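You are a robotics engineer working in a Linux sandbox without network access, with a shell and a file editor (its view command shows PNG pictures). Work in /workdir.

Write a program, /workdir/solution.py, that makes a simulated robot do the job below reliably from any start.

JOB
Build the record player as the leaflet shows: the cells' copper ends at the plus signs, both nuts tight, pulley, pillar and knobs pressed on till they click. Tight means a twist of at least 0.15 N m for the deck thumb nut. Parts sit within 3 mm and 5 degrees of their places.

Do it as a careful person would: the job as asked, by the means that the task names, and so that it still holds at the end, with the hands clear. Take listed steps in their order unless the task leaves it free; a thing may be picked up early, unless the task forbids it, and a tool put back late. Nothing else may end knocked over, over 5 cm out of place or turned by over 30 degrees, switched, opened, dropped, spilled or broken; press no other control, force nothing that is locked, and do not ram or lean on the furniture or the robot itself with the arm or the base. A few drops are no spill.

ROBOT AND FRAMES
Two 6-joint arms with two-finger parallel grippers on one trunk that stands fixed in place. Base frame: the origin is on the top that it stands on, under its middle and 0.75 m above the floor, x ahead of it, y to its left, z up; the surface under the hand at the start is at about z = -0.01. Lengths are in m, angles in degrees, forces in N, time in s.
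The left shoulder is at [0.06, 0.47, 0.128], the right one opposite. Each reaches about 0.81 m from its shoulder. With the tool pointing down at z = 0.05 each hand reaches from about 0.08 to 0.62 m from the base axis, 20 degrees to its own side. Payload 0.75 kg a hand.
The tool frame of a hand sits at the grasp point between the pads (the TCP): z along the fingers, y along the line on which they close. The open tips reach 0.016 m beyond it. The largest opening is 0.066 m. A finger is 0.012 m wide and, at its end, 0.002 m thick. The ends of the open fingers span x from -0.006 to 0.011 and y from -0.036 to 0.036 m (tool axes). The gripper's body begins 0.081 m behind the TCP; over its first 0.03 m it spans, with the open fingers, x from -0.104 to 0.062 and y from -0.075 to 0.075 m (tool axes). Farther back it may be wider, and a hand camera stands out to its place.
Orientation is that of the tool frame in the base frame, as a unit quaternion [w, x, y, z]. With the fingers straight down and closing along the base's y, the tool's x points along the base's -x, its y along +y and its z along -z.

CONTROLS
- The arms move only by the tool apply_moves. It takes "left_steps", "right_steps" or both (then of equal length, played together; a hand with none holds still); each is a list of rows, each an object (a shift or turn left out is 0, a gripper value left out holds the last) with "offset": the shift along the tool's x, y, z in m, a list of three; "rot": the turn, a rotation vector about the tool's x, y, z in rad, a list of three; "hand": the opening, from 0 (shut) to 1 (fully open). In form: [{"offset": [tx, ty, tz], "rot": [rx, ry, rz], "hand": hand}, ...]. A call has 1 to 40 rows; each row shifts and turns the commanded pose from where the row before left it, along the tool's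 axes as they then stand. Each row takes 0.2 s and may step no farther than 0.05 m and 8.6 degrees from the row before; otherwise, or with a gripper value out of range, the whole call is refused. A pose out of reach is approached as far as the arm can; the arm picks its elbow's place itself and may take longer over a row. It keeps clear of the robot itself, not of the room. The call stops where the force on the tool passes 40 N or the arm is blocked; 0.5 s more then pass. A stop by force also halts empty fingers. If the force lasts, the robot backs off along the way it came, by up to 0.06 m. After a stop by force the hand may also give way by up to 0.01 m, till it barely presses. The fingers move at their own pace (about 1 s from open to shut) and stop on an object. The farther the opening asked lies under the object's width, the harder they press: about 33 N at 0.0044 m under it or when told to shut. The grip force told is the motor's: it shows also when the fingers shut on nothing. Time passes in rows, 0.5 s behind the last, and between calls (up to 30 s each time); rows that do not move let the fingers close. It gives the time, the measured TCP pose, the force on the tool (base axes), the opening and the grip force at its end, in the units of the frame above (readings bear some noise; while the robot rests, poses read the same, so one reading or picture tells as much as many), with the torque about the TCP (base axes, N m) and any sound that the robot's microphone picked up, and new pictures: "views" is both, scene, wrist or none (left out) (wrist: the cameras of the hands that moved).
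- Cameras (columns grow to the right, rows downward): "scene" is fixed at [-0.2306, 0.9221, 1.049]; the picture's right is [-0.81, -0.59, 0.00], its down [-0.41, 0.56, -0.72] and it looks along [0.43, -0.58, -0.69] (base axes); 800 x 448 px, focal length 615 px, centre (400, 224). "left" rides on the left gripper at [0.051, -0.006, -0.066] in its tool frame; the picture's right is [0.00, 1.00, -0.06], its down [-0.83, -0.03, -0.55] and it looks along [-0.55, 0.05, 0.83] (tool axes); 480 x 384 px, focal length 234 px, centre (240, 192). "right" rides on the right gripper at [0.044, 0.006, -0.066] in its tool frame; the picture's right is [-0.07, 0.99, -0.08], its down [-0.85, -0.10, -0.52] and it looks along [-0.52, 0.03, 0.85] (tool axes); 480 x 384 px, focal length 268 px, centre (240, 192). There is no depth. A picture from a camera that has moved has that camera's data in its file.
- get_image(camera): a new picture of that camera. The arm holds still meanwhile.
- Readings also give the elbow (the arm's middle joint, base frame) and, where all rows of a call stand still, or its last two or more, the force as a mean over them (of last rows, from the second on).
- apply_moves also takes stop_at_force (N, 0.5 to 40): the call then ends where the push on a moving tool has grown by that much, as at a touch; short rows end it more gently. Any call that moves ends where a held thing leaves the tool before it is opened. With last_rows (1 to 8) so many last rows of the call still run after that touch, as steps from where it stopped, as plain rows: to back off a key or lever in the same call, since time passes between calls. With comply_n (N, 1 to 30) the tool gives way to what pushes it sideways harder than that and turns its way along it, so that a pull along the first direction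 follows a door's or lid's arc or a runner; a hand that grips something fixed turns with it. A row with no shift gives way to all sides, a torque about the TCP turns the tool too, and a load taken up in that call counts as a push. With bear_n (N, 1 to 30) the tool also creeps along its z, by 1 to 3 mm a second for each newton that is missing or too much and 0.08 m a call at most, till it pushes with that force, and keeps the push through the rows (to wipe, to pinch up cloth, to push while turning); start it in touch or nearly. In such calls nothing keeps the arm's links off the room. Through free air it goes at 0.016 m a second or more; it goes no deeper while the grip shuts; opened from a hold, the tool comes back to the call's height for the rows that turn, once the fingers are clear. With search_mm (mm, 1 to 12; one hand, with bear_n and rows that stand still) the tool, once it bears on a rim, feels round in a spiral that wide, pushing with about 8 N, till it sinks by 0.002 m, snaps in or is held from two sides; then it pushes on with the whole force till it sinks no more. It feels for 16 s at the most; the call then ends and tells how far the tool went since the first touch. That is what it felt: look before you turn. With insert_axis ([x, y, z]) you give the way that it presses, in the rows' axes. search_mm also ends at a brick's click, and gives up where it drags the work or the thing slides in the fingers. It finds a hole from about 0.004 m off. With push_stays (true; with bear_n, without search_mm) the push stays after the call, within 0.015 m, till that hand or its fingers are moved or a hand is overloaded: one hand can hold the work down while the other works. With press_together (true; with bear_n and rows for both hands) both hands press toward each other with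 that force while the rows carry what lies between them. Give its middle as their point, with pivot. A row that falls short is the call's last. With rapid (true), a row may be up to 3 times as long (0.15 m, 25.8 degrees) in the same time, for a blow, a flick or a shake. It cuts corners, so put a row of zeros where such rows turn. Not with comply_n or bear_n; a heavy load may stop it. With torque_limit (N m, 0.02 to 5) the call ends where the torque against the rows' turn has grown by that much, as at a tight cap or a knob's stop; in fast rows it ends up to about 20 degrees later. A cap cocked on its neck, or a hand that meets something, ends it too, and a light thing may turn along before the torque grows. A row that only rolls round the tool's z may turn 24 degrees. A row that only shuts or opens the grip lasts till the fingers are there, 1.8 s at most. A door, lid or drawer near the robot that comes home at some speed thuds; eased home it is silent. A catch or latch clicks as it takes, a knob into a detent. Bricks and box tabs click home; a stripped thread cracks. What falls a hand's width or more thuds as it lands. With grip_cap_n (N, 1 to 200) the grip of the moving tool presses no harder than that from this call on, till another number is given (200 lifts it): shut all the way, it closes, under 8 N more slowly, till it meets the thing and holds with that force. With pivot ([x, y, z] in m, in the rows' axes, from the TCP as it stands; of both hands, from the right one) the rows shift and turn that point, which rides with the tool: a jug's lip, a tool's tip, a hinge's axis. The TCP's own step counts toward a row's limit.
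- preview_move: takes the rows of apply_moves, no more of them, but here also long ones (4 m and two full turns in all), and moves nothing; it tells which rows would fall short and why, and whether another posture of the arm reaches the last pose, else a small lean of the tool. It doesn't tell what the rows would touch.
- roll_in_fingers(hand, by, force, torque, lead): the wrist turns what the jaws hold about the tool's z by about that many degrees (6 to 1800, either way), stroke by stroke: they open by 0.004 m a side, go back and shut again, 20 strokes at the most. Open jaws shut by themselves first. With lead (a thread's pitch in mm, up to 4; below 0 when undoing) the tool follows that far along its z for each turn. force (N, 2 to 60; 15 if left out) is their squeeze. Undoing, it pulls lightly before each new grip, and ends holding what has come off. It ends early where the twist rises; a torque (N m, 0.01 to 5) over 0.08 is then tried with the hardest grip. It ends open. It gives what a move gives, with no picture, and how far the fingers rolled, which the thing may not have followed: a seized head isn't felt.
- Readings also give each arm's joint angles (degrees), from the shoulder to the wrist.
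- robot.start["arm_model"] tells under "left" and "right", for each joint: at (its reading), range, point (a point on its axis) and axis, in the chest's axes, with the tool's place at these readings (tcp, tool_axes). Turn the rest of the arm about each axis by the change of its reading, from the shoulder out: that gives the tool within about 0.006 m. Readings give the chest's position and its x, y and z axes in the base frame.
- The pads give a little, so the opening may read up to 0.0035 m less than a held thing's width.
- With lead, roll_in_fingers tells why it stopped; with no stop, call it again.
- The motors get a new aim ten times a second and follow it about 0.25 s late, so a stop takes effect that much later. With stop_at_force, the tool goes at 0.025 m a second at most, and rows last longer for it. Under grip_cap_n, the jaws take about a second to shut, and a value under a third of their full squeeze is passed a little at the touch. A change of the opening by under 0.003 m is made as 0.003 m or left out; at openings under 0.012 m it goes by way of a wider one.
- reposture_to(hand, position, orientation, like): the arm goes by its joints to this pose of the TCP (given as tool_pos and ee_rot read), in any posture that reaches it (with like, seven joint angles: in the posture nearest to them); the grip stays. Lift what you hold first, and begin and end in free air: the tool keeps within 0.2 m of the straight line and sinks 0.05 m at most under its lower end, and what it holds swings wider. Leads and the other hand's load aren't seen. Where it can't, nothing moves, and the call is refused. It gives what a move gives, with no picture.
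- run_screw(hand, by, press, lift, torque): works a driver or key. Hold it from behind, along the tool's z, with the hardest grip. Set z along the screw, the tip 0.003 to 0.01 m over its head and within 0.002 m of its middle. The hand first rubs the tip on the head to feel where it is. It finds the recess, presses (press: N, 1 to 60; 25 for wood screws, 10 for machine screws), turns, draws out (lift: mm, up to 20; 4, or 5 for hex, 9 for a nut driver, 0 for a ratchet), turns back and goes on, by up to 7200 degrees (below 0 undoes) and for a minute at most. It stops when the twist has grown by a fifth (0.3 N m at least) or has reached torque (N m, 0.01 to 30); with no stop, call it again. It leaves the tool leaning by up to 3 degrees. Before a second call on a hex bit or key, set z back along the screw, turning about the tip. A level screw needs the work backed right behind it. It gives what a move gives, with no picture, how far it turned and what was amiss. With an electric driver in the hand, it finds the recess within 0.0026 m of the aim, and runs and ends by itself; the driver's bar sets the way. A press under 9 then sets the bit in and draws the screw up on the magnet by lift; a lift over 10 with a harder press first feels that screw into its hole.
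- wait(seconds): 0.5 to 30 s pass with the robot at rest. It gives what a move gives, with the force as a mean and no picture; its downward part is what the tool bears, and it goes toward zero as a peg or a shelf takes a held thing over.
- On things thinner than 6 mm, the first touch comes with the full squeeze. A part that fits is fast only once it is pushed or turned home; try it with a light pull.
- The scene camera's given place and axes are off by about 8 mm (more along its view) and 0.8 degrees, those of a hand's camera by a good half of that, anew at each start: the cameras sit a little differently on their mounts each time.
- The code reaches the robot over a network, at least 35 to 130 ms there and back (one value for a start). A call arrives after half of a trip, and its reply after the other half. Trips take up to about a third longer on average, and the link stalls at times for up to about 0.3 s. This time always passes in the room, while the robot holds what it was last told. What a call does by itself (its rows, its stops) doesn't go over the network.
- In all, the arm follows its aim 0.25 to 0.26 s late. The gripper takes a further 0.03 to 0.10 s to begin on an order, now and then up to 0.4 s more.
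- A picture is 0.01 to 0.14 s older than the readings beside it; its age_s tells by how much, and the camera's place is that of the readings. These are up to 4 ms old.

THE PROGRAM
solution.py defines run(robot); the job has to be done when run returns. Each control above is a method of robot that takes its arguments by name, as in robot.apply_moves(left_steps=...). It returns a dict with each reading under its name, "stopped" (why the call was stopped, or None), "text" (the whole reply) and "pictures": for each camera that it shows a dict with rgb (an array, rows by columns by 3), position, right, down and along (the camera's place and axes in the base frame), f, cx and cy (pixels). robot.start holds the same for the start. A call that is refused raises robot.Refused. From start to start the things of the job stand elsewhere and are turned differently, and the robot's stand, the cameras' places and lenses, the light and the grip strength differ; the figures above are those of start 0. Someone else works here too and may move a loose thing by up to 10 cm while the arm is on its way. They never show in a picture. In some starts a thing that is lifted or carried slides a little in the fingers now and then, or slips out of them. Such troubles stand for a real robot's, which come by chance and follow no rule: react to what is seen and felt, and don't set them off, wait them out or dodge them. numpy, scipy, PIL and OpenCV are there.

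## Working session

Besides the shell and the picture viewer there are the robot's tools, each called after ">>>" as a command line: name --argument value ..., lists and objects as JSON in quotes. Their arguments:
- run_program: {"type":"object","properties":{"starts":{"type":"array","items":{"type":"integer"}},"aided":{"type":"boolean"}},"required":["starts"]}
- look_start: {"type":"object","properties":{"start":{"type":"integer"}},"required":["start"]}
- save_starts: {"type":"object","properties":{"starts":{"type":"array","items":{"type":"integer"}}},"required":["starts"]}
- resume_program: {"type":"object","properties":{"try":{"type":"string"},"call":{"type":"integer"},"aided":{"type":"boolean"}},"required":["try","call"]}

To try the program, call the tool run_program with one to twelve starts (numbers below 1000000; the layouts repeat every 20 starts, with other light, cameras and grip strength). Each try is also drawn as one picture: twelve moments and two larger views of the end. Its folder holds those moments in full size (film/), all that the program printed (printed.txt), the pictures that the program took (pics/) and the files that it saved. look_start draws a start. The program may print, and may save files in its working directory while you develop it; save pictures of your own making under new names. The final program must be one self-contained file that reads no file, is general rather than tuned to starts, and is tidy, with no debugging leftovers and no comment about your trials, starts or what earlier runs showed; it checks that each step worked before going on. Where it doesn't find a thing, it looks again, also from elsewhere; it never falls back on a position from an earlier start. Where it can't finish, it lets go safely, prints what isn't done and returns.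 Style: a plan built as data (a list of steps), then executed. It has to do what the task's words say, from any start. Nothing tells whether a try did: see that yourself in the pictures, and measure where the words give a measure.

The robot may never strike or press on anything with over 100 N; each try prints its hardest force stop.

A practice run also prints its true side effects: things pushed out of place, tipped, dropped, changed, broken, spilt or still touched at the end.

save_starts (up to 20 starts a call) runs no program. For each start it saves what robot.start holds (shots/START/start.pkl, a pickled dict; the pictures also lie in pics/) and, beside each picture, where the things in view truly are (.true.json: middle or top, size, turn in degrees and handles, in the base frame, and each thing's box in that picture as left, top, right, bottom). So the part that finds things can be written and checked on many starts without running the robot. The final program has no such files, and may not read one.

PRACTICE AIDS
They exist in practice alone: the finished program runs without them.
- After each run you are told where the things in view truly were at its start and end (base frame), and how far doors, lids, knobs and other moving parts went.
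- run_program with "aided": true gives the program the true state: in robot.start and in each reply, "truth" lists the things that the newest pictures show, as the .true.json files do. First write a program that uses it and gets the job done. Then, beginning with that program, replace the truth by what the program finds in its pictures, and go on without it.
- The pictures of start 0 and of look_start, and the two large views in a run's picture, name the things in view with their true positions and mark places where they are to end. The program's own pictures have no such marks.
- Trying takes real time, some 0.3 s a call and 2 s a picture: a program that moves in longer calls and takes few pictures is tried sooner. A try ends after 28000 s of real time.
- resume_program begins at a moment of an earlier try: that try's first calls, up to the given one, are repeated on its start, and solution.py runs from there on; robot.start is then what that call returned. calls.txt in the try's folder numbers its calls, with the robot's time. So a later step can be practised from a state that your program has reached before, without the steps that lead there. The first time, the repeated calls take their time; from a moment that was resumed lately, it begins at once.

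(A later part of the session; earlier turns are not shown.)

```bash
cd /workdir && wc src/*.py && cat src/80_steps.py && cat body.py
```

```text
   92   251  2069 src/00_head.py
  186  1395 10870 src/10_shape.py
  163  1162  8502 src/20_kit.py
  153  1036  8036 src/30_vision.py
  297  1898 15694 src/40_arm.py
  152   978  8568 src/50_calibrate.py
  192  1243 10461 src/55_find.py
  147   986  8420 src/58_scene.py
  168  1349  9807 src/60_plan.py
  136   813  6952 src/70_handle.py
  183  1162  9721 src/80_steps.py
 1869 12273 99100 total
# ---------------------------------------------------------------------------
# Fitting the parts, and the plan
# ---------------------------------------------------------------------------

@dataclass(frozen=True)
class Step:
    what: str
    kind: Kind
    base: Kind                  # what it goes on
    seat: tuple                 # where its origin ends, in the base's frame (mm)
    depth: float                # how far it goes from its first touch to its seat (mm)
    finish: object              # what makes it stay
    axis: tuple = (0, 0, 1)     # the part's z in the base's frame
    out: tuple = (0, 0, 1)      # the side from which it comes
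    easy_lean: float = 25       # how far the hand may well lean there (degrees)


NUT_IN_HAND = np.array([PAD_MIDDLE, 0, FINGERTIP - 3 * MM])


class Builder(Handler):

    def __init__(self, robot):
        super().__init__(robot)
        self.built = []

    def find_kit(self, kinds):
        views = self.survey()
        self.scene = Scene(self.arms, views)
        self.scene.discover(kinds + [STAND], views)
        self.built = [self.scene.case]

    def base(self, step):
        return next(part for part in self.built if part.kind is step.base)

    def seats(self, step, part):
        """The poses at which the part may end, and the way out of its seat."""
        base = self.base(step).pose
        seat = base @ pose(np.multiply(step.seat, self.scene.unit), swing(EZ, step.axis))
        over = seat @ turned(np.eye(4), about(0, np.pi), part.shape.middle * EZ)
        return [seat, over] if step.kind.two_way else [seat], base[:3, :3] @ step.out

    def fetch(self, step):
        """Take up a part for this step with a grip that suits its seat; returns the arm that holds it."""
        scene = self.scene
        loose = [part for part in scene.parts if part.kind is step.kind and part not in self.built]
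        if not loose:
            loose = scene.discover([step.kind], self.survey())
        if not loose:
            raise Trouble(f"no {step.kind.name} was found")
        seats, out = self.seats(step, loose[0])
        part = min(loose, key=lambda part: norm(part.middle - seats[0][:3, 3]))
        costs = np.min([[grip_costs(scene, arm, part, seat, (step.depth + 3) * MM * out, step.easy_lean * DEG)
                         for arm in self.arms] for seat in seats], 0)
        for _ in range(5):
            self.inspect(part)
            askew = abs(wrap(4 * angle(part.pose[:3, 2], EZ))) / 4 > 7 * DEG
            arm, hold, grip, rest = route(scene, self.arms, part, costs, askew and step.kind is not CELL)
            self.pick(arm, part, hold, grip)
            if rest is None:
                return arm
            self.put_down(arm, rest)
        raise Trouble(f"the {step.kind.name} would not lie as needed")

    def sight_base(self, arm, step, view):
        """Correct the poses of all that is built, as this hand sees them from close by."""
        scene = self.scene
        held = [Thing(None, arm.held.shape, view.tool @ arm.grip)] if arm.held else []
        plate, base = scene.deck if scene.deck in self.built else scene.case, self.base(step)
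        for thing, moved, height, tilt in ((plate, self.built, 1.5, 0.02), (base, [base], 0.2, 0.2)):
            trust = trusting(thing.pose, np.multiply((1.5, 1.5, height), MM), np.radians([tilt, tilt, 0.3]))
            others = held + [other for other in self.built if other is not thing]
            fit = fit_shape(thing.shape, [view], thing.pose, trust, (7, 5, 3, 2), others)
            change = fit.pose @ inverse(thing.pose) if fit.support > 0.25 else np.eye(4)
            for part in moved:
                part.pose = change @ part.pose
            if base is plate:
                break

    def insert(self, arm, step):
        """Bring the held part to its seat and feel it in; returns the tool's pose with the part home."""
        seats, out = self.seats(step, arm.held)
        depth = step.depth * self.scene.unit
        seat = inverse(self.base(step).pose) @ self.best_turn(arm, seats, (depth + 3 * MM) * out, step.easy_lean * DEG)

        def home():
            return self.base(step).pose @ seat @ inverse(arm.grip)

        self.travel(arm, shifted(home(), (depth + 5 * MM) * out + 0.03 * EZ))
        for gap in (7 * MM, 3 * MM):
            view = arm.picture()
            self.check_grip(arm, view)
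            self.sight_base(arm, step, view)
            arm.slide(shifted(home(), (depth + gap) * out), pace=0.4, rest=1)
        self.feel_in(arm, shifted(home(), depth * out), -out, -1 * MM if step.kind is CELL else 2.5 * MM)
        return home()

    def feel_in(self, arm, mouth, way, enough):
        """Try the likeliest places round the mouth till the part sinks in."""
        across = swing(EZ, way)[:, :2]
        spots = np.array(list(itertools.product(np.arange(-16, 17) * 0.25 * MM, repeat=2)))
        chance, drift = np.exp(-0.5 * (norm(spots) / (1.0 * MM)) ** 2), np.zeros(2)
        for _ in range(30):
            spot = spots[chance.argmax()]
            arm.settle(shifted(mouth, across @ (spot - drift) - 2.5 * MM * way), 2 * MM)
            for depth in (0, enough + 1.5 * MM):
                arm.creep(shifted(mouth, across @ (spot - drift) + depth * way))
            if arm.advance(shifted(mouth, enough * way), way) <= 0:
                return
            offset = (arm.tool - mouth)[:3, 3]
            drift += 0.3 * (offset @ across - spot)
            chance *= 1 - 0.8 * np.exp(-0.5 * (norm(spots - offset @ across) / (0.5 * MM)) ** 2)
        raise Trouble(f"the {arm.held.kind.name} did not find its seat")

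    def set_in(self, arm, step, home):
        way = -self.seats(step, arm.held)[1]
        arm.advance(shifted(home, 4 * MM * way), way)
        self.let_go(arm)

    def press_on(self, arm, step, home):
        way = -self.seats(step, arm.held)[1]
        arm.advance(shifted(home, 6 * MM * way), way, FIRM)
        self.let_go(arm)

    def stroke(self, arm, centre):
        """Tool poses of the longest clockwise turn about the line from the wrist to this point between the pads."""
        wrist, pads = apply(arm.tool, -WRIST_TO_TCP * EZ), apply(arm.tool, NUT_IN_HAND)
        tool = shifted(turned(arm.tool, swing(pads - wrist, centre - wrist), pads), centre - pads)
        rolls = np.radians(np.arange(-160, 161, 20))
        tools = np.array([turned(tool, turn(unit(centre - wrist) * (roll - arm.joints[5])), centre) for roll in rolls])
        gaps = self.scene.clearance(tools, hand_spheres(arm, FULL_OPENING), []).min(1)
        nearest = abs(rolls - arm.joints[5]).argmin()
        spans = ndimage.label(gaps >= min(gaps[nearest], 5 * MM))[0]
        return tools[spans == spans[nearest]]

    def screw_on(self, arm, step, home):
        nut, width = arm.held, arm.hold.width * self.scene.unit
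        arm.advance(home, -EZ)
        centre = apply(arm.tool @ arm.grip, nut.shape.middle)
        for number in range(14):
            arm.creep(arm.tool)
            arm.fingers(width + PLAY)
            tools = self.stroke(arm, centre)
            path = arm.joints_for(tools)
            arm.follow(path[path[:, 5] < max(arm.joints[5], path[1, 5])][::-1], rapid=True)
            arm.settle(tools[0], 1.5 * MM)
            arm.shut_on(width, 10)
            z0 = apply(arm.tool, NUT_IN_HAND) - centre
            tools[:, 2, 3] -= np.linspace(0, 2 * MM, len(tools))
            arm.follow(arm.joints_for(tools), rapid=True)
            say('   stroke', len(tools), mm(z0), mm(apply(arm.tool, NUT_IN_HAND) - centre), mm(centre - apply(home @ arm.grip, nut.shape.middle)), nn(arm.force), '%.2f' % arm.torque[2], 'w%.1f' % (arm.opening / MM), arm.squeeze, CTX['t'])
            tell(self, 'nut', arm)
            g = arm.grip; arm.grip = inverse(arm.tool) @ pose(centre - nut.shape.middle); self.check_grip(arm, arm.picture()); centre[2] = apply(arm.tool @ arm.grip, nut.shape.middle)[2]; arm.grip = g
            if arm.torque[2] > 0.2:
                break
        self.let_go(arm)

    def carry_out(self, step):
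        arm = self.fetch(step)
        part = arm.held
        step.finish(self, arm, step, self.insert(arm, step))
        part.pose = self.seats(step, part)[0][0]
        self.built.append(part)


PLAN = [
    Step("speaker into its ring", SPEAKER, CASE, (*SPEAKER_AXIS, FLOOR), 6, Builder.set_in),
    Step("motor into its ring", MOTOR, CASE, (*MOTOR_AXIS, FLOOR), 8, Builder.set_in),
    Step("first cell, copper end at the plus sign", CELL, CASE, (*HOLDERS[0], 23), 10, Builder.press_on, (1, 0, 0)),
    Step("second cell, copper end at the plus sign", CELL, CASE, (*HOLDERS[1], 23), 10, Builder.press_on, (1, 0, 0)),
    Step("deck over the studs", DECK, CASE, (0, 0, DECK_TOP), 16.5, Builder.set_in),
    Step("first nut tight", NUT, DECK, (*STUDS[0], 0), 12.2, Builder.screw_on, easy_lean=4),
    Step("second nut tight", NUT, DECK, (*STUDS[1], 0), 12.2, Builder.screw_on, easy_lean=4),
    Step("pillar pressed in", PILLAR, DECK, (*PILLAR_AXIS, -10), 10, Builder.press_on),
    Step("pulley pressed on", PULLEY, MOTOR, (0, 0, 44), 9, Builder.press_on),
    Step("first knob pressed on", KNOB, DECK, (*KNOB_SHAFTS[0], 3), 9, Builder.press_on),
    Step("second knob pressed on", KNOB, DECK, (*KNOB_SHAFTS[1], 3), 9, Builder.press_on),
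    Step("idler on its pin", IDLER, DECK, (*IDLER_AXIS, 5), 9.5, Builder.set_in),
    Step("platter on its boss", PLATTER, DECK, (*PLATTER_AXIS, 5.4), 10, Builder.set_in),
    Step("tone arm on the pillar and in its rest", TONE_ARM, DECK, (*PILLAR_AXIS, 16), 14, Builder.set_in),
    Step("counterweight on the tone arm", WEIGHT, TONE_ARM, (0, 16, TUBE_HEIGHT), 18.4, Builder.set_in, (0, 1, 0),
         (0, 1, 0)),
]
import dataclasses
def shut_tamp(b,arm,top):
    arm.fingers(0.0); T=pose(top,arm.tool[:3,:3])@pose((-PAD_MIDDLE,0,-FINGERTIP)); CTX['ref']=T
    arm.slide(shifted(T,14*MM*EZ),pace=.4)
    arm.advance(shifted(T,-2*MM*EZ),-EZ,FIRM)
    arm.slide(shifted(T,25*MM*EZ),pace=.4)
def cell_in(b,arm,step,home):
    Builder.set_in(b,arm,step,home); tell(b,'cell',arm)
    shut_tamp(b,arm,apply(b.scene.case.pose,np.add(step.seat,(0,0,13))*b.scene.unit)); tell(b,'cell',arm)
def run(robot):
    b=CTX['b']=Builder(Tap(robot)); st=which_start(robot); sc=b.scene=restore(b.arms,pickle.load(open(f'/workdir/tmp/scene{st}.pkl','rb'))); b.built=[sc.case]
    todo={4:[2,3],9:[4,5],16:[4,6],3:[4,7,13,14]}[st]
    for i in todo:
        step=PLAN[i]; say('STEP',step.what,CTX['n'],CTX['t']); CTX['tag']=step.what; CTX['ref']=None
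        if i==3: object.__setattr__(CELL.holds[0],'bite',2)
        if step.kind is CELL: step=dataclasses.replace(step,finish=cell_in)
        try: b.carry_out(step)
        except Trouble as e:
            say('TROUBLE',e); return
        for a in b.arms:
            if a.tool[2,3]<.2: a.slide(shifted(a.tool,.02*EZ)); tell(b,step.kind.name,a)
```

```bash
cd /workdir && cat src/00_head.py src/10_shape.py src/20_kit.py
```

```text
"""Build the record player kit with two soft arms and their hand cameras."""
import copy
import itertools
from dataclasses import dataclass, field

import cv2
import numpy as np
from scipy import ndimage
from scipy.linalg import block_diag
from scipy.spatial.transform import Rotation

MM = 0.001
DEG = np.pi / 180
EX, EY, EZ = np.eye(3)
HANDS = ("left", "right")


# ---------------------------------------------------------------------------
# Poses (4 x 4 matrices) and twists (shift, then rotation vector)
# ---------------------------------------------------------------------------

def norm(v):
    return np.linalg.norm(v, axis=-1)


def unit(v):
    v = np.asarray(v, float)
    return v / np.maximum(norm(v), 1e-12)[..., None]


def dot(a, b):
    return np.sum(a * b, axis=-1)


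def angle(a, b):
    return np.arccos(np.clip(dot(unit(a), unit(b)), -1, 1))


def wrap(a):
    return (a + np.pi) % (2 * np.pi) - np.pi


def heading(v):
    return np.arctan2(v[1], v[0])


def turn(rotvec):
    return cv2.Rodrigues(np.array(rotvec, float))[0]


def rotvec(rotation):
    return Rotation.from_matrix(rotation).as_rotvec()


def swing(a, b):
    """The smallest rotation that takes direction a to direction b."""
    axis = np.cross(a, b)
    if norm(axis) < 1e-9:
        axis = np.cross(a, EX if abs(unit(a)[0]) < 0.9 else EY)
    return turn(unit(axis) * angle(a, b))


def pose(place=(0, 0, 0), rotation=None):
    out = np.eye(4)
    out[:3, 3] = place
    if rotation is not None:
        out[:3, :3] = rotation
    return out


def inverse(frame):
    return pose(-frame[:3, 3] @ frame[:3, :3], frame[:3, :3].T)


def apply(frame, points):
    return np.asarray(points) @ frame[:3, :3].T + frame[:3, 3]


def shifted(frame, shift):
    return pose(frame[:3, 3] + shift, frame[:3, :3])


def turned(frame, rotation, about):
    return pose(about + rotation @ (frame[:3, 3] - about), rotation @ frame[:3, :3])


def from_twist(twist):
    return pose(twist[:3], turn(twist[3:6]))


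def to_twist(frame):
    return np.r_[frame[:3, 3], rotvec(frame[:3, :3])]
# ---------------------------------------------------------------------------
# Shapes: turned and box-like pieces, given in millimetres
# ---------------------------------------------------------------------------

SQUARE = ((1, 1), (-1, 1), (-1, -1), (1, -1))


def crease_weight(paint, other):
    return 1.0 if paint != other else 0.0 if paint == "black" else 0.4


class Shape:
    """A rigid body as edges (for fitting), skin points (for colour) and solids (for hiding and clearance)."""

    def __init__(self, scale=1.0, spacing=2.0):
        self.unit = scale * MM
        self.spacing = spacing
        self.edges = np.zeros((0, 17))   # point, tangent, both faces' normals and widths, rounding, weights
        self.limbs = np.zeros((0, 9))    # point on the axis, axis, radius, slope, side
        self.skin = np.zeros((0, 7))     # point, normal, paint
        self.solids = []                 # centre, axes, half sizes, round

    @property
    def middle(self):
        return (self.skin[:, :3].min(0) + self.skin[:, :3].max(0)) / 2

    def _edge(self, points, tangent, first, second, widths=(99, 99), rounding=0.0, rim=1.0, crease=1.0):
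        """An edge weighs `rim` where only one of its faces is seen and `crease` where both are."""
        style = np.r_[np.r_[widths, rounding] * self.unit, rim, crease]
        columns = [np.broadcast_to(c, points.shape) for c in (points * self.unit, tangent, first, second)]
        self.edges = np.vstack([self.edges, np.hstack(columns + [np.tile(style, (len(points), 1))])])

    def _skin(self, points, normal, paint):
        if paint:
            rows = np.c_[points * self.unit, np.broadcast_to(normal, points.shape),
                         np.full(len(points), list(PAINTS).index(paint))]
            self.skin = np.vstack([self.skin, rows])

    def _steps(self, length, least=1, coarser=1.0):
        count = max(least, int(length / (self.spacing * coarser) + 0.43))
        return (np.arange(count) + 0.5) / count

    def _spokes(self, radius, axis, least=12, coarser=1.0):
        around = 2 * np.pi * self._steps(2 * np.pi * radius, least, coarser)
        return np.c_[np.cos(around), np.sin(around), 0 * around] @ swing(EZ, axis).T

    def solid(self, centre, half, axes=np.eye(3), is_round=False):
        self.solids.append((np.array(centre) * self.unit, axes, np.array(half) * self.unit, is_round))
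        return self

    def line(self, start, end, first=EZ, second=EZ, **style):
        start, end = np.array(start, float), np.array(end, float)
        points = start + np.outer(self._steps(norm(end - start), 2), end - start)
        self._edge(points, unit(end - start), first, second, **style)
        return self

    def polygon(self, corners, **style):
        for start, end in zip(corners, np.roll(corners, -1, axis=0)):
            self.line(start, end, **style)
        return self

    def circle(self, centre, radius, normal=EZ, least=20, **style):
        spokes = self._spokes(radius, normal, least)
        self._edge(centre + radius * spokes, np.cross(normal, spokes), normal, normal, **style)
        return self

    def patch(self, centre, half, paint, coarser=2.0):
        grid = itertools.product(*((2 * self._steps(2 * h, 1, coarser) - 1) * h for h in half), [0])
        self._skin(np.array(list(grid)) + centre, EZ, paint)
        return self

    def lathe(self, profile, at=(0, 0, 0), axis=EZ, rounding=0.0, filled=True):
        """A turned piece. Profile rows are radius, height and the next face's paint; the body is on their left."""
        at, axis = np.array(at, float), np.array(axis, float)
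        corners = np.array([row[:2] for row in profile], float)
        runs = np.diff(corners, axis=0)
        normals = unit(np.c_[runs[:, 1], -runs[:, 0]])
        for i, ((radius, height), before, after) in enumerate(zip(corners[1:-1], normals, normals[1:])):
            spokes = self._spokes(radius, axis)
            bend = before[0] * after[1] - before[1] * after[0]
            self._edge(at + radius * spokes + height * axis, np.cross(axis, spokes),
                       before[0] * spokes + before[1] * axis, after[0] * spokes + after[1] * axis,
                       widths=norm(runs[i:i + 2]) * (1 if bend else 3),
                       rounding=rounding * (bend > 0.9 and before[0] + after[0] > 0),
                       rim=float(bend > 0.01), crease=crease_weight(profile[i][2], profile[i + 1][2]))
        for start, run, normal, row in zip(corners, runs, normals, profile):
            for radius, height in start + np.outer(self._steps(norm(run), 0, 2.0), run):
                spokes = self._spokes(radius, axis, 3, 2.0)
                self._skin(at + radius * spokes + height * axis, normal[0] * spokes + normal[1] * axis, row[2])
            if run[1] < 1.2 or normal[0] < 0.3:
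                continue
            for (radius, height), side in itertools.product(start + np.outer(self._steps(run[1]), run), (1, -1)):
                limb = np.r_[(at + height * axis) * self.unit, axis, radius * self.unit, run[0] / run[1], side]
                self.limbs = np.vstack([self.limbs, limb])
            slices = 1 + int(abs(run[0]) / 3) if filled else 0
            for radius, height in start + np.outer((np.arange(slices) + 0.5) / max(slices, 1), run):
                radius -= abs(run[0]) / slices / 2
                self.solid(at + height * axis, (radius, radius, run[1] / slices / 2), swing(EZ, axis), True)
        return self

    def block(self, low, high, paint=None, rounding=0.0, filled=True):
        low, high = np.array(low, float), np.array(high, float)
        centre, half, axes = (low + high) / 2, abs(high - low) / 2, np.eye(3)
        for i, a, b in itertools.product(range(3), (1, -1), (1, -1)):
            first, second = a * axes[i - 1], b * axes[i - 2]
            middle = centre + (first + second) * half
            self.line(middle - axes[i] * half, middle + axes[i] * half, first, second, rounding=rounding,
                      widths=(2 * half[i - 2], 2 * half[i - 1]), crease=crease_weight(paint, paint))
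        for i, side in itertools.product(range(3), (1, -1)):
            ticks = [[side] if j == i else 2 * self._steps(2 * half[j], 1, 2.0) - 1 for j in range(3)]
            self._skin(centre + np.array(list(itertools.product(*ticks))) * half, side * axes[i], paint)
        return self.solid(centre, half) if filled else self

    def tray(self, centre, half, wall, low, floor, high, paint):
        """Four upright walls round an open rectangle."""
        (x, y), (a, b) = centre, half
        inner = np.array([(x + i * (a - wall), y + j * (b - wall), 0) for i, j in SQUARE])
        outer = np.array([(x + i * a, y + j * b, 0) for i, j in SQUARE])
        style = dict(widths=(wall, high - low), crease=crease_weight(paint, paint))
        self.polygon(inner + floor * EZ)
        for i, out in enumerate((EX, EY, -EX, -EY)):
            self.line(*outer[[i - 1, i]] + high * EZ, EZ, out, **style)
            self.line(*inner[[i - 1, i]] + high * EZ, EZ, -out, **style)
            self.line(*outer[[i - 1, i]] + low * EZ, -EZ, out, rim=0.5)
            self.line(outer[i] + low * EZ, outer[i] + high * EZ, out, np.cross(EZ, out), crease=0.0)
        for side in (1, -1):
            for middle, size in (((x + side * (a - wall / 2), y), (wall / 2, b)),
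                                 ((x, y + side * (b - wall / 2)), (a, wall / 2))):
                self.solid((*middle, (low + high) / 2), (*size, (high - low) / 2))
                self.patch((*middle, high), size, paint)
        return self

    def outline(self, eye, resolution):
        """Points, their shifts by rounding, tangents and weights of the edges as seen from the eye.

        Edges that face away weigh nothing, nor do creases within `resolution` (an angle) of the next edge.
        """
        point, tangent, first, second = (self.edges[:, i:i + 3] for i in (0, 3, 6, 9))
        rounding, as_rim, as_crease = self.edges[:, 14:].T
        ray = unit(eye - point)
        facing = np.c_[dot(first, ray), dot(second, ray)]
        crease = facing.min(1) > 0
        rim = (facing.max(1) > 0.05) & ~crease
        out = unit(np.cross(tangent, ray))
        out = np.where(crease[:, None], unit(first + second), out * np.sign(dot(out, first + second))[:, None])
        inset = rounding[:, None] * (out - first - second)
        apart = (facing * self.edges[:, 12:14]).min(1) > resolution * norm(eye - point)
        weight = rim * as_rim + apart * as_crease * np.where(rounding > 0, 0.6, 1.0)
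        centre, axis = self.limbs[:, :3], self.limbs[:, 3:6]
        radius, slope, side = self.limbs[:, 6:].T
        height = dot(eye - centre, axis)
        across = eye - centre - height[:, None] * axis
        cosine = (radius + slope * height) / np.maximum(norm(across), 1e-9)
        sine = side * np.sqrt(np.clip(1 - cosine ** 2, 0, 1))
        spoke = np.clip(cosine, -1, 1)[:, None] * unit(across) + sine[:, None] * np.cross(axis, unit(across))
        limb_weight = (abs(cosine) < 0.95) * norm(across) / norm(eye - centre)
        return (np.vstack([point, centre + radius[:, None] * spoke]), np.vstack([inset, 0 * spoke]),
                np.vstack([tangent, unit(axis + slope[:, None] * spoke)]), np.r_[weight, limb_weight])

    def hides(self, points, eye):
        """Which of the points lie behind this body, seen from the eye (all in its own frame)."""
        if not self.solids:
            return np.zeros(len(points), bool)
        centre, axes, half, is_round = (np.array(column) for column in zip(*self.solids))
        start = (points - centre[:, None]) @ axes
        ray = (eye - centre[:, None]) @ axes - start + 1e-12
        half = half[:, None] - 0.35 * MM
        a, b = (-half - start) / ray, (half - start) / ray
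        enter, leave = np.maximum(np.minimum(a, b).max(-1), 0), np.minimum(np.maximum(a, b).min(-1), 1)
        start, ray = start[..., :2], ray[..., :2]
        nearest = np.clip(-dot(start, ray) / dot(ray, ray), enter, leave)
        beside = is_round[:, None] & (norm(start + nearest[..., None] * ray) > half[..., 0])
        return ((enter < leave) & ~beside).any(0)

    def distance(self, points):
        """Signed distance from points in this body's frame to its solids; far ones get a lower bound."""
        radius = max(norm(centre) + norm(half) for centre, _, half, _ in self.solids)
        distance = norm(points) - radius
        near = distance < 0.06
        nearest, points = np.inf, points[near]
        for centre, axes, half, is_round in self.solids:
            local = abs((points - centre) @ axes)
            gap = np.c_[norm(local[:, :2]), local[:, 2]] - half[1:] if is_round else local - half
            nearest = np.minimum(nearest, norm(np.maximum(gap, 0)) + np.minimum(gap.max(-1), 0))
        distance[near] = nearest
        return distance
# ---------------------------------------------------------------------------
# The kit at its nominal size (mm); the deck's axes are the case's when it is on
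# ---------------------------------------------------------------------------

# Colours against the board's grey: log red/green, log blue/green and log brightness; means, then spreads.
PAINTS = {
    "grey": ((0.0, 0.0, 0.0), (0.05, 0.05, 0.25)),
    "cream": ((0.06, -0.15, 0.55), (0.05, 0.06, 0.2)),
    "wood": ((0.43, -0.42, -0.1), (0.08, 0.12, 0.3)),
    "pine": ((0.29, -0.47, -0.3), (0.08, 0.1, 0.4)),
    "black": ((0.05, -0.06, -1.0), (0.06, 0.09, 0.4)),
    "dark": ((0.03, -0.03, -0.75), (0.05, 0.06, 0.3)),
    "steel": ((0.05, -0.06, 0.2), (0.06, 0.08, 0.45)),
    "brass": ((0.27, -0.85, -0.3), (0.08, 0.22, 0.35)),
    "copper": ((0.58, -0.62, -0.5), (0.12, 0.2, 0.35)),
    "brown": ((0.28, -0.18, -0.65), (0.09, 0.1, 0.35)),
    "red": ((0.82, -0.07, -0.35), (0.24, 0.13, 0.35)),
    "teal": ((-0.53, -0.02, -0.25), (0.14, 0.08, 0.35)),
    "blue": ((-0.1, 0.3, -0.8), (0.1, 0.14, 0.35)),
}

FLOOR, RIM, DECK_TOP, DECK_THICKNESS = 10, 45, 50.4, 4
BOARD_HALF, BOARD_THICKNESS = (430, 180), 12
STUDS = ((122, -82), (-122, 82))
HOLDERS = ((-60, 36), (-60, -36))
KNOB_SHAFTS = ((36, -80), (76, -80))
MOTOR_AXIS, SPEAKER_AXIS, PILLAR_AXIS, IDLER_AXIS, PLATTER_AXIS = (61.5, 65.8), (70, -20), (108, 55), (37.5, 65.8), (-35, 5)
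ARM_REST, TUBE_HEIGHT = (108, -12.2), 9


def build_board(shape):
    shape.spacing = 15
    return shape.block((*np.negative(BOARD_HALF), -BOARD_THICKNESS), (*BOARD_HALF, 0), "grey")


def build_case(shape):
    shape.spacing = 5
    shape.tray((0, 0), (140, 100), 8, 3.6, FLOOR, RIM, "wood").solid((0, 0, FLOOR / 2), (132, 92, FLOOR / 2))
    shape.spacing = 3
    for x, y in HOLDERS:
        shape.tray((x, y), (29.6, 16.9), 3.4, FLOOR, FLOOR, 20.3, "black")
        for sign, paint in ((42, "red"), (-42, "black")):
            shape.polygon([(x + sign + 9 * i, y + 9 * j, FLOOR) for i, j in SQUARE])
            for i, j in SQUARE:
                shape.patch((x + sign + 5.5 * i, y + 5.5 * j, FLOOR), (2, 2), paint, 0.6)
    for x, y in STUDS:
        shape.block((x - 10, y - 10, FLOOR), (x + 10, y + 10, RIM), "pine")
        shape.lathe([(3, RIM, "steel"), (3, 63, "steel"), (0, 63, None)], (x, y, 0), rounding=1)
    for axis, outer, inner, top in ((MOTOR_AXIS, 18.3, 15.5, 18), (SPEAKER_AXIS, 17.6, 14.2, 16)):
        shape.lathe([(outer + 5, FLOOR, None), (outer, FLOOR, "black"), (outer, top, "black"), (inner, top, "black"),
                     (inner, FLOOR, None), (0, FLOOR, None)], (*axis, 0), filled=False)
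    return shape


def build_deck(shape):
    shape.spacing = 6
    shape.block((-140, -100, -DECK_THICKNESS), (140, 100, 0), "cream")
    shape.spacing = 2
    for axis, radius in ((STUDS[0], 3.3), (STUDS[1], 3.3), (MOTOR_AXIS, 6.4), (PILLAR_AXIS, 4.9)):
        shape.circle((*axis, 0), radius)
    shape.lathe([(15, 0, None), (11.7, 0, "steel"), (11.7, 15.5, "steel"), (0, 15.5, None)], (*PLATTER_AXIS, 0),
                rounding=2)
    for axis, collar, top in ((IDLER_AXIS, 4.8, 14.4), (KNOB_SHAFTS[0], 2.9, 11.8), (KNOB_SHAFTS[1], 2.9, 11.8)):
        shape.lathe([(9, 0, None), (5.9, 0, "steel"), (5.9, collar, "steel"), (2.9, collar, "steel"),
                     (2.9, top, "steel"), (0, top, None)], (*axis, 0), rounding=0.5)
    x, y = ARM_REST
    shape.block((x - 7.5, y - 3.55, 0), (x + 7.5, y + 3.55, 20.8), "black")
    for side in (1, -1):
        shape.block((x + 4.5 * side, y - 3.55, 20.8), (x + 7.5 * side, y + 3.55, 29), "black")
    return shape


def build_tone_arm(shape):
    shape.lathe([(0, 0, "steel"), (9, 0, "steel"), (9, 18, "steel"), (0, 18, None)], rounding=0.5)
    shape.lathe([(3, -91, "steel"), (3, -8.5, None)], (0, 0, TUBE_HEIGHT), EY)
    shape.lathe([(4, 8.5, "steel"), (4, 16, "steel"), (2.9, 16, "steel"), (2.9, 34.4, "steel"), (0, 34.4, None)],
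                (0, 0, TUBE_HEIGHT), EY, rounding=0.4)
    return shape.block((-7.5, -113.6, 1), (7.5, -91, 13.3), "red", rounding=0.6)


def turned_from(*profile, rounding=0.6):
    return lambda shape: shape.lathe(profile, rounding=rounding)


def ring(radius, height, bore, paint):
    return turned_from((0, 0, None), (bore, 0, paint), (radius, 0, paint), (radius, height, paint),
                       (bore, height, None), (0, height, None))


@dataclass(frozen=True)
class Hold:
    """A round portion of a part that the fingers can take across."""
    middle: tuple
    width: float
    bite: float                 # how far the fingertips reach beyond the middle
    axis: tuple = (0, 0, 1)
    along_x: bool = False       # the fingers should close along the part's x


@dataclass(frozen=True)
class Kind:
    name: str
    build: object
    holds: tuple = ()
    paint: str = None           # the colour that gives it away
    mark: tuple = None          # the middle and the radius of that colour
    tilts: tuple = (0,)         # the ways it may lie: turns about its y axis, in degrees
    is_round: bool = True       # the same all round its z axis
    two_way: bool = False       # the same upside down
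    rim: tuple = None           # the radius and the height of a circle that shows from above
    kilos: float = 0.0


BOARD = Kind("board", build_board)
CASE = Kind("case", build_case)
DECK = Kind("deck", build_deck, (Hold((*PLATTER_AXIS, 8), 23.4, 5.3, along_x=True),), is_round=False, kilos=0.2)
SPEAKER = Kind(
    "speaker",
    turned_from((0, 0, "steel"), (14, 0, "steel"), (14, 17, "steel"), (26, 17, "steel"), (26, 27, "steel"),
                (23, 27, "dark"), (23, 28, "dark"), (0, 28, None), rounding=1.0),
    (Hold((0, 0, 22), 52, 8),), "dark", (0, 0, 24, 20), (0, 25, 57, 180), rim=(25, 27), kilos=0.06)
MOTOR = Kind(
    "motor",
    turned_from((0, 0, "steel"), (14.8, 0, "steel"), (14.8, 11.2, "blue"), (14.8, 21, "steel"), (14.8, 30, "steel"),
                (5, 30, "steel"), (5, 44, "steel"), (2, 44, "steel"), (2, 53, "steel"), (0, 53, None), rounding=1.0),
    (Hold((0, 0, 21), 30, 7),), "blue", (0, 0, 16, 24), (0, 25, 90), rim=(15, 30), kilos=0.06)
CELL = Kind(
    "cell",
    turned_from((0, -25, "teal"), (12.8, -25, "teal"), (12.8, 9.2, "copper"), (12.8, 24, "copper"), (0, 24, None),
                rounding=1.2),
    (Hold((0, 0, 0), 26, 6),), "teal", (0, 0, -8, 14), (70, 90, 110, 0, 180), kilos=0.06)
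NUT = Kind("nut", ring(12.1, 12, 2.8, "brass"), (Hold((0, 0, 6), 25, 3.5),), "brass", (0, 0, 7, 12), (0, 30, 90),
           two_way=True, rim=(12, 11))
PULLEY = Kind("pulley", ring(6.9, 12, 1.9, "brass"), (Hold((0, 0, 6), 14, 3.5),), "brass", (0, 0, 7, 7), (0, 90),
              two_way=True)
WEIGHT = Kind("counterweight", ring(8.85, 13.8, 3.05, "brass"), (Hold((0, 0, 6.9), 18, 4.4),), "brass", (0, 0, 7, 9),
              (0, 67, 90), two_way=True)
KNOB = Kind(
    "knob",
    turned_from((0, 0, None), (3, 0, "brown"), (10.8, 0, "brown"), (10.8, 16, "brown"), (0, 16, None), rounding=1.6),
    (Hold((0, 0, 8), 22, 5.5),), "brown", (0, 0, 9, 11), (0, 30, 90, 180), rim=(10.5, 15))
IDLER = Kind(
    "idler",
    turned_from((0, 0, "red"), (15.9, 0, "red"), (15.9, 9, "red"), (11.2, 9, "steel"), (11.2, 9.8, "steel"),
                (2.7, 9.8, None), (0, 9.8, None), rounding=0.5),
    (Hold((0, 0, 5), 32, 2.5),), "red", (0, 0, 7, 20), (0, 25, 90, 180))
PILLAR = Kind(
    "pillar",
    turned_from((0, 0, "steel"), (4.3, 0, "steel"), (4.3, 10, "dark"), (10.9, 10, "dark"), (10.9, 26, "dark"),
                (2.8, 26, "steel"), (2.8, 40, "steel"), (0, 40, None)),
    (Hold((0, 0, 18), 22, 5.3),), "dark", (0, 0, 18, 11), (0, 75, 90, 105))
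PLATTER = Kind(
    "platter",
    turned_from((0, 0, "steel"), (77.9, 0, "steel"), (77.9, 8.5, "steel"), (73.8, 8.5, "dark"), (73.8, 10, "dark"),
                (18.6, 10, "steel"), (18.6, 22, "steel"), (2.5, 22, "steel"), (2.5, 25, "steel"), (0, 25, None),
                rounding=1.2),
    (Hold((0, 0, 16), 38, 3.4),), "dark", (0, 0, 10, 75), (0, 8), rim=(76, 9), kilos=0.25)
TONE_ARM = Kind("tone arm", build_tone_arm,
                (Hold((0, 0, 9), 18, 6, along_x=True), Hold((0, -35, TUBE_HEIGHT), 6, 4, (0, 1, 0))),
                "red", (0, -102, 8, 10), (0, 90, -90), is_round=False)
STAND = Kind("pillar's stand", lambda shape: shape.block((-12, -12, 0), (12, 12, 12), "cream").circle((0, 0, 12), 5.5),
             (), "cream", (0, 0, 9, 13), is_round=False)
KINDS = (SPEAKER, MOTOR, CELL, NUT, PULLEY, WEIGHT, KNOB, IDLER, PILLAR, PLATTER, TONE_ARM, STAND)
```

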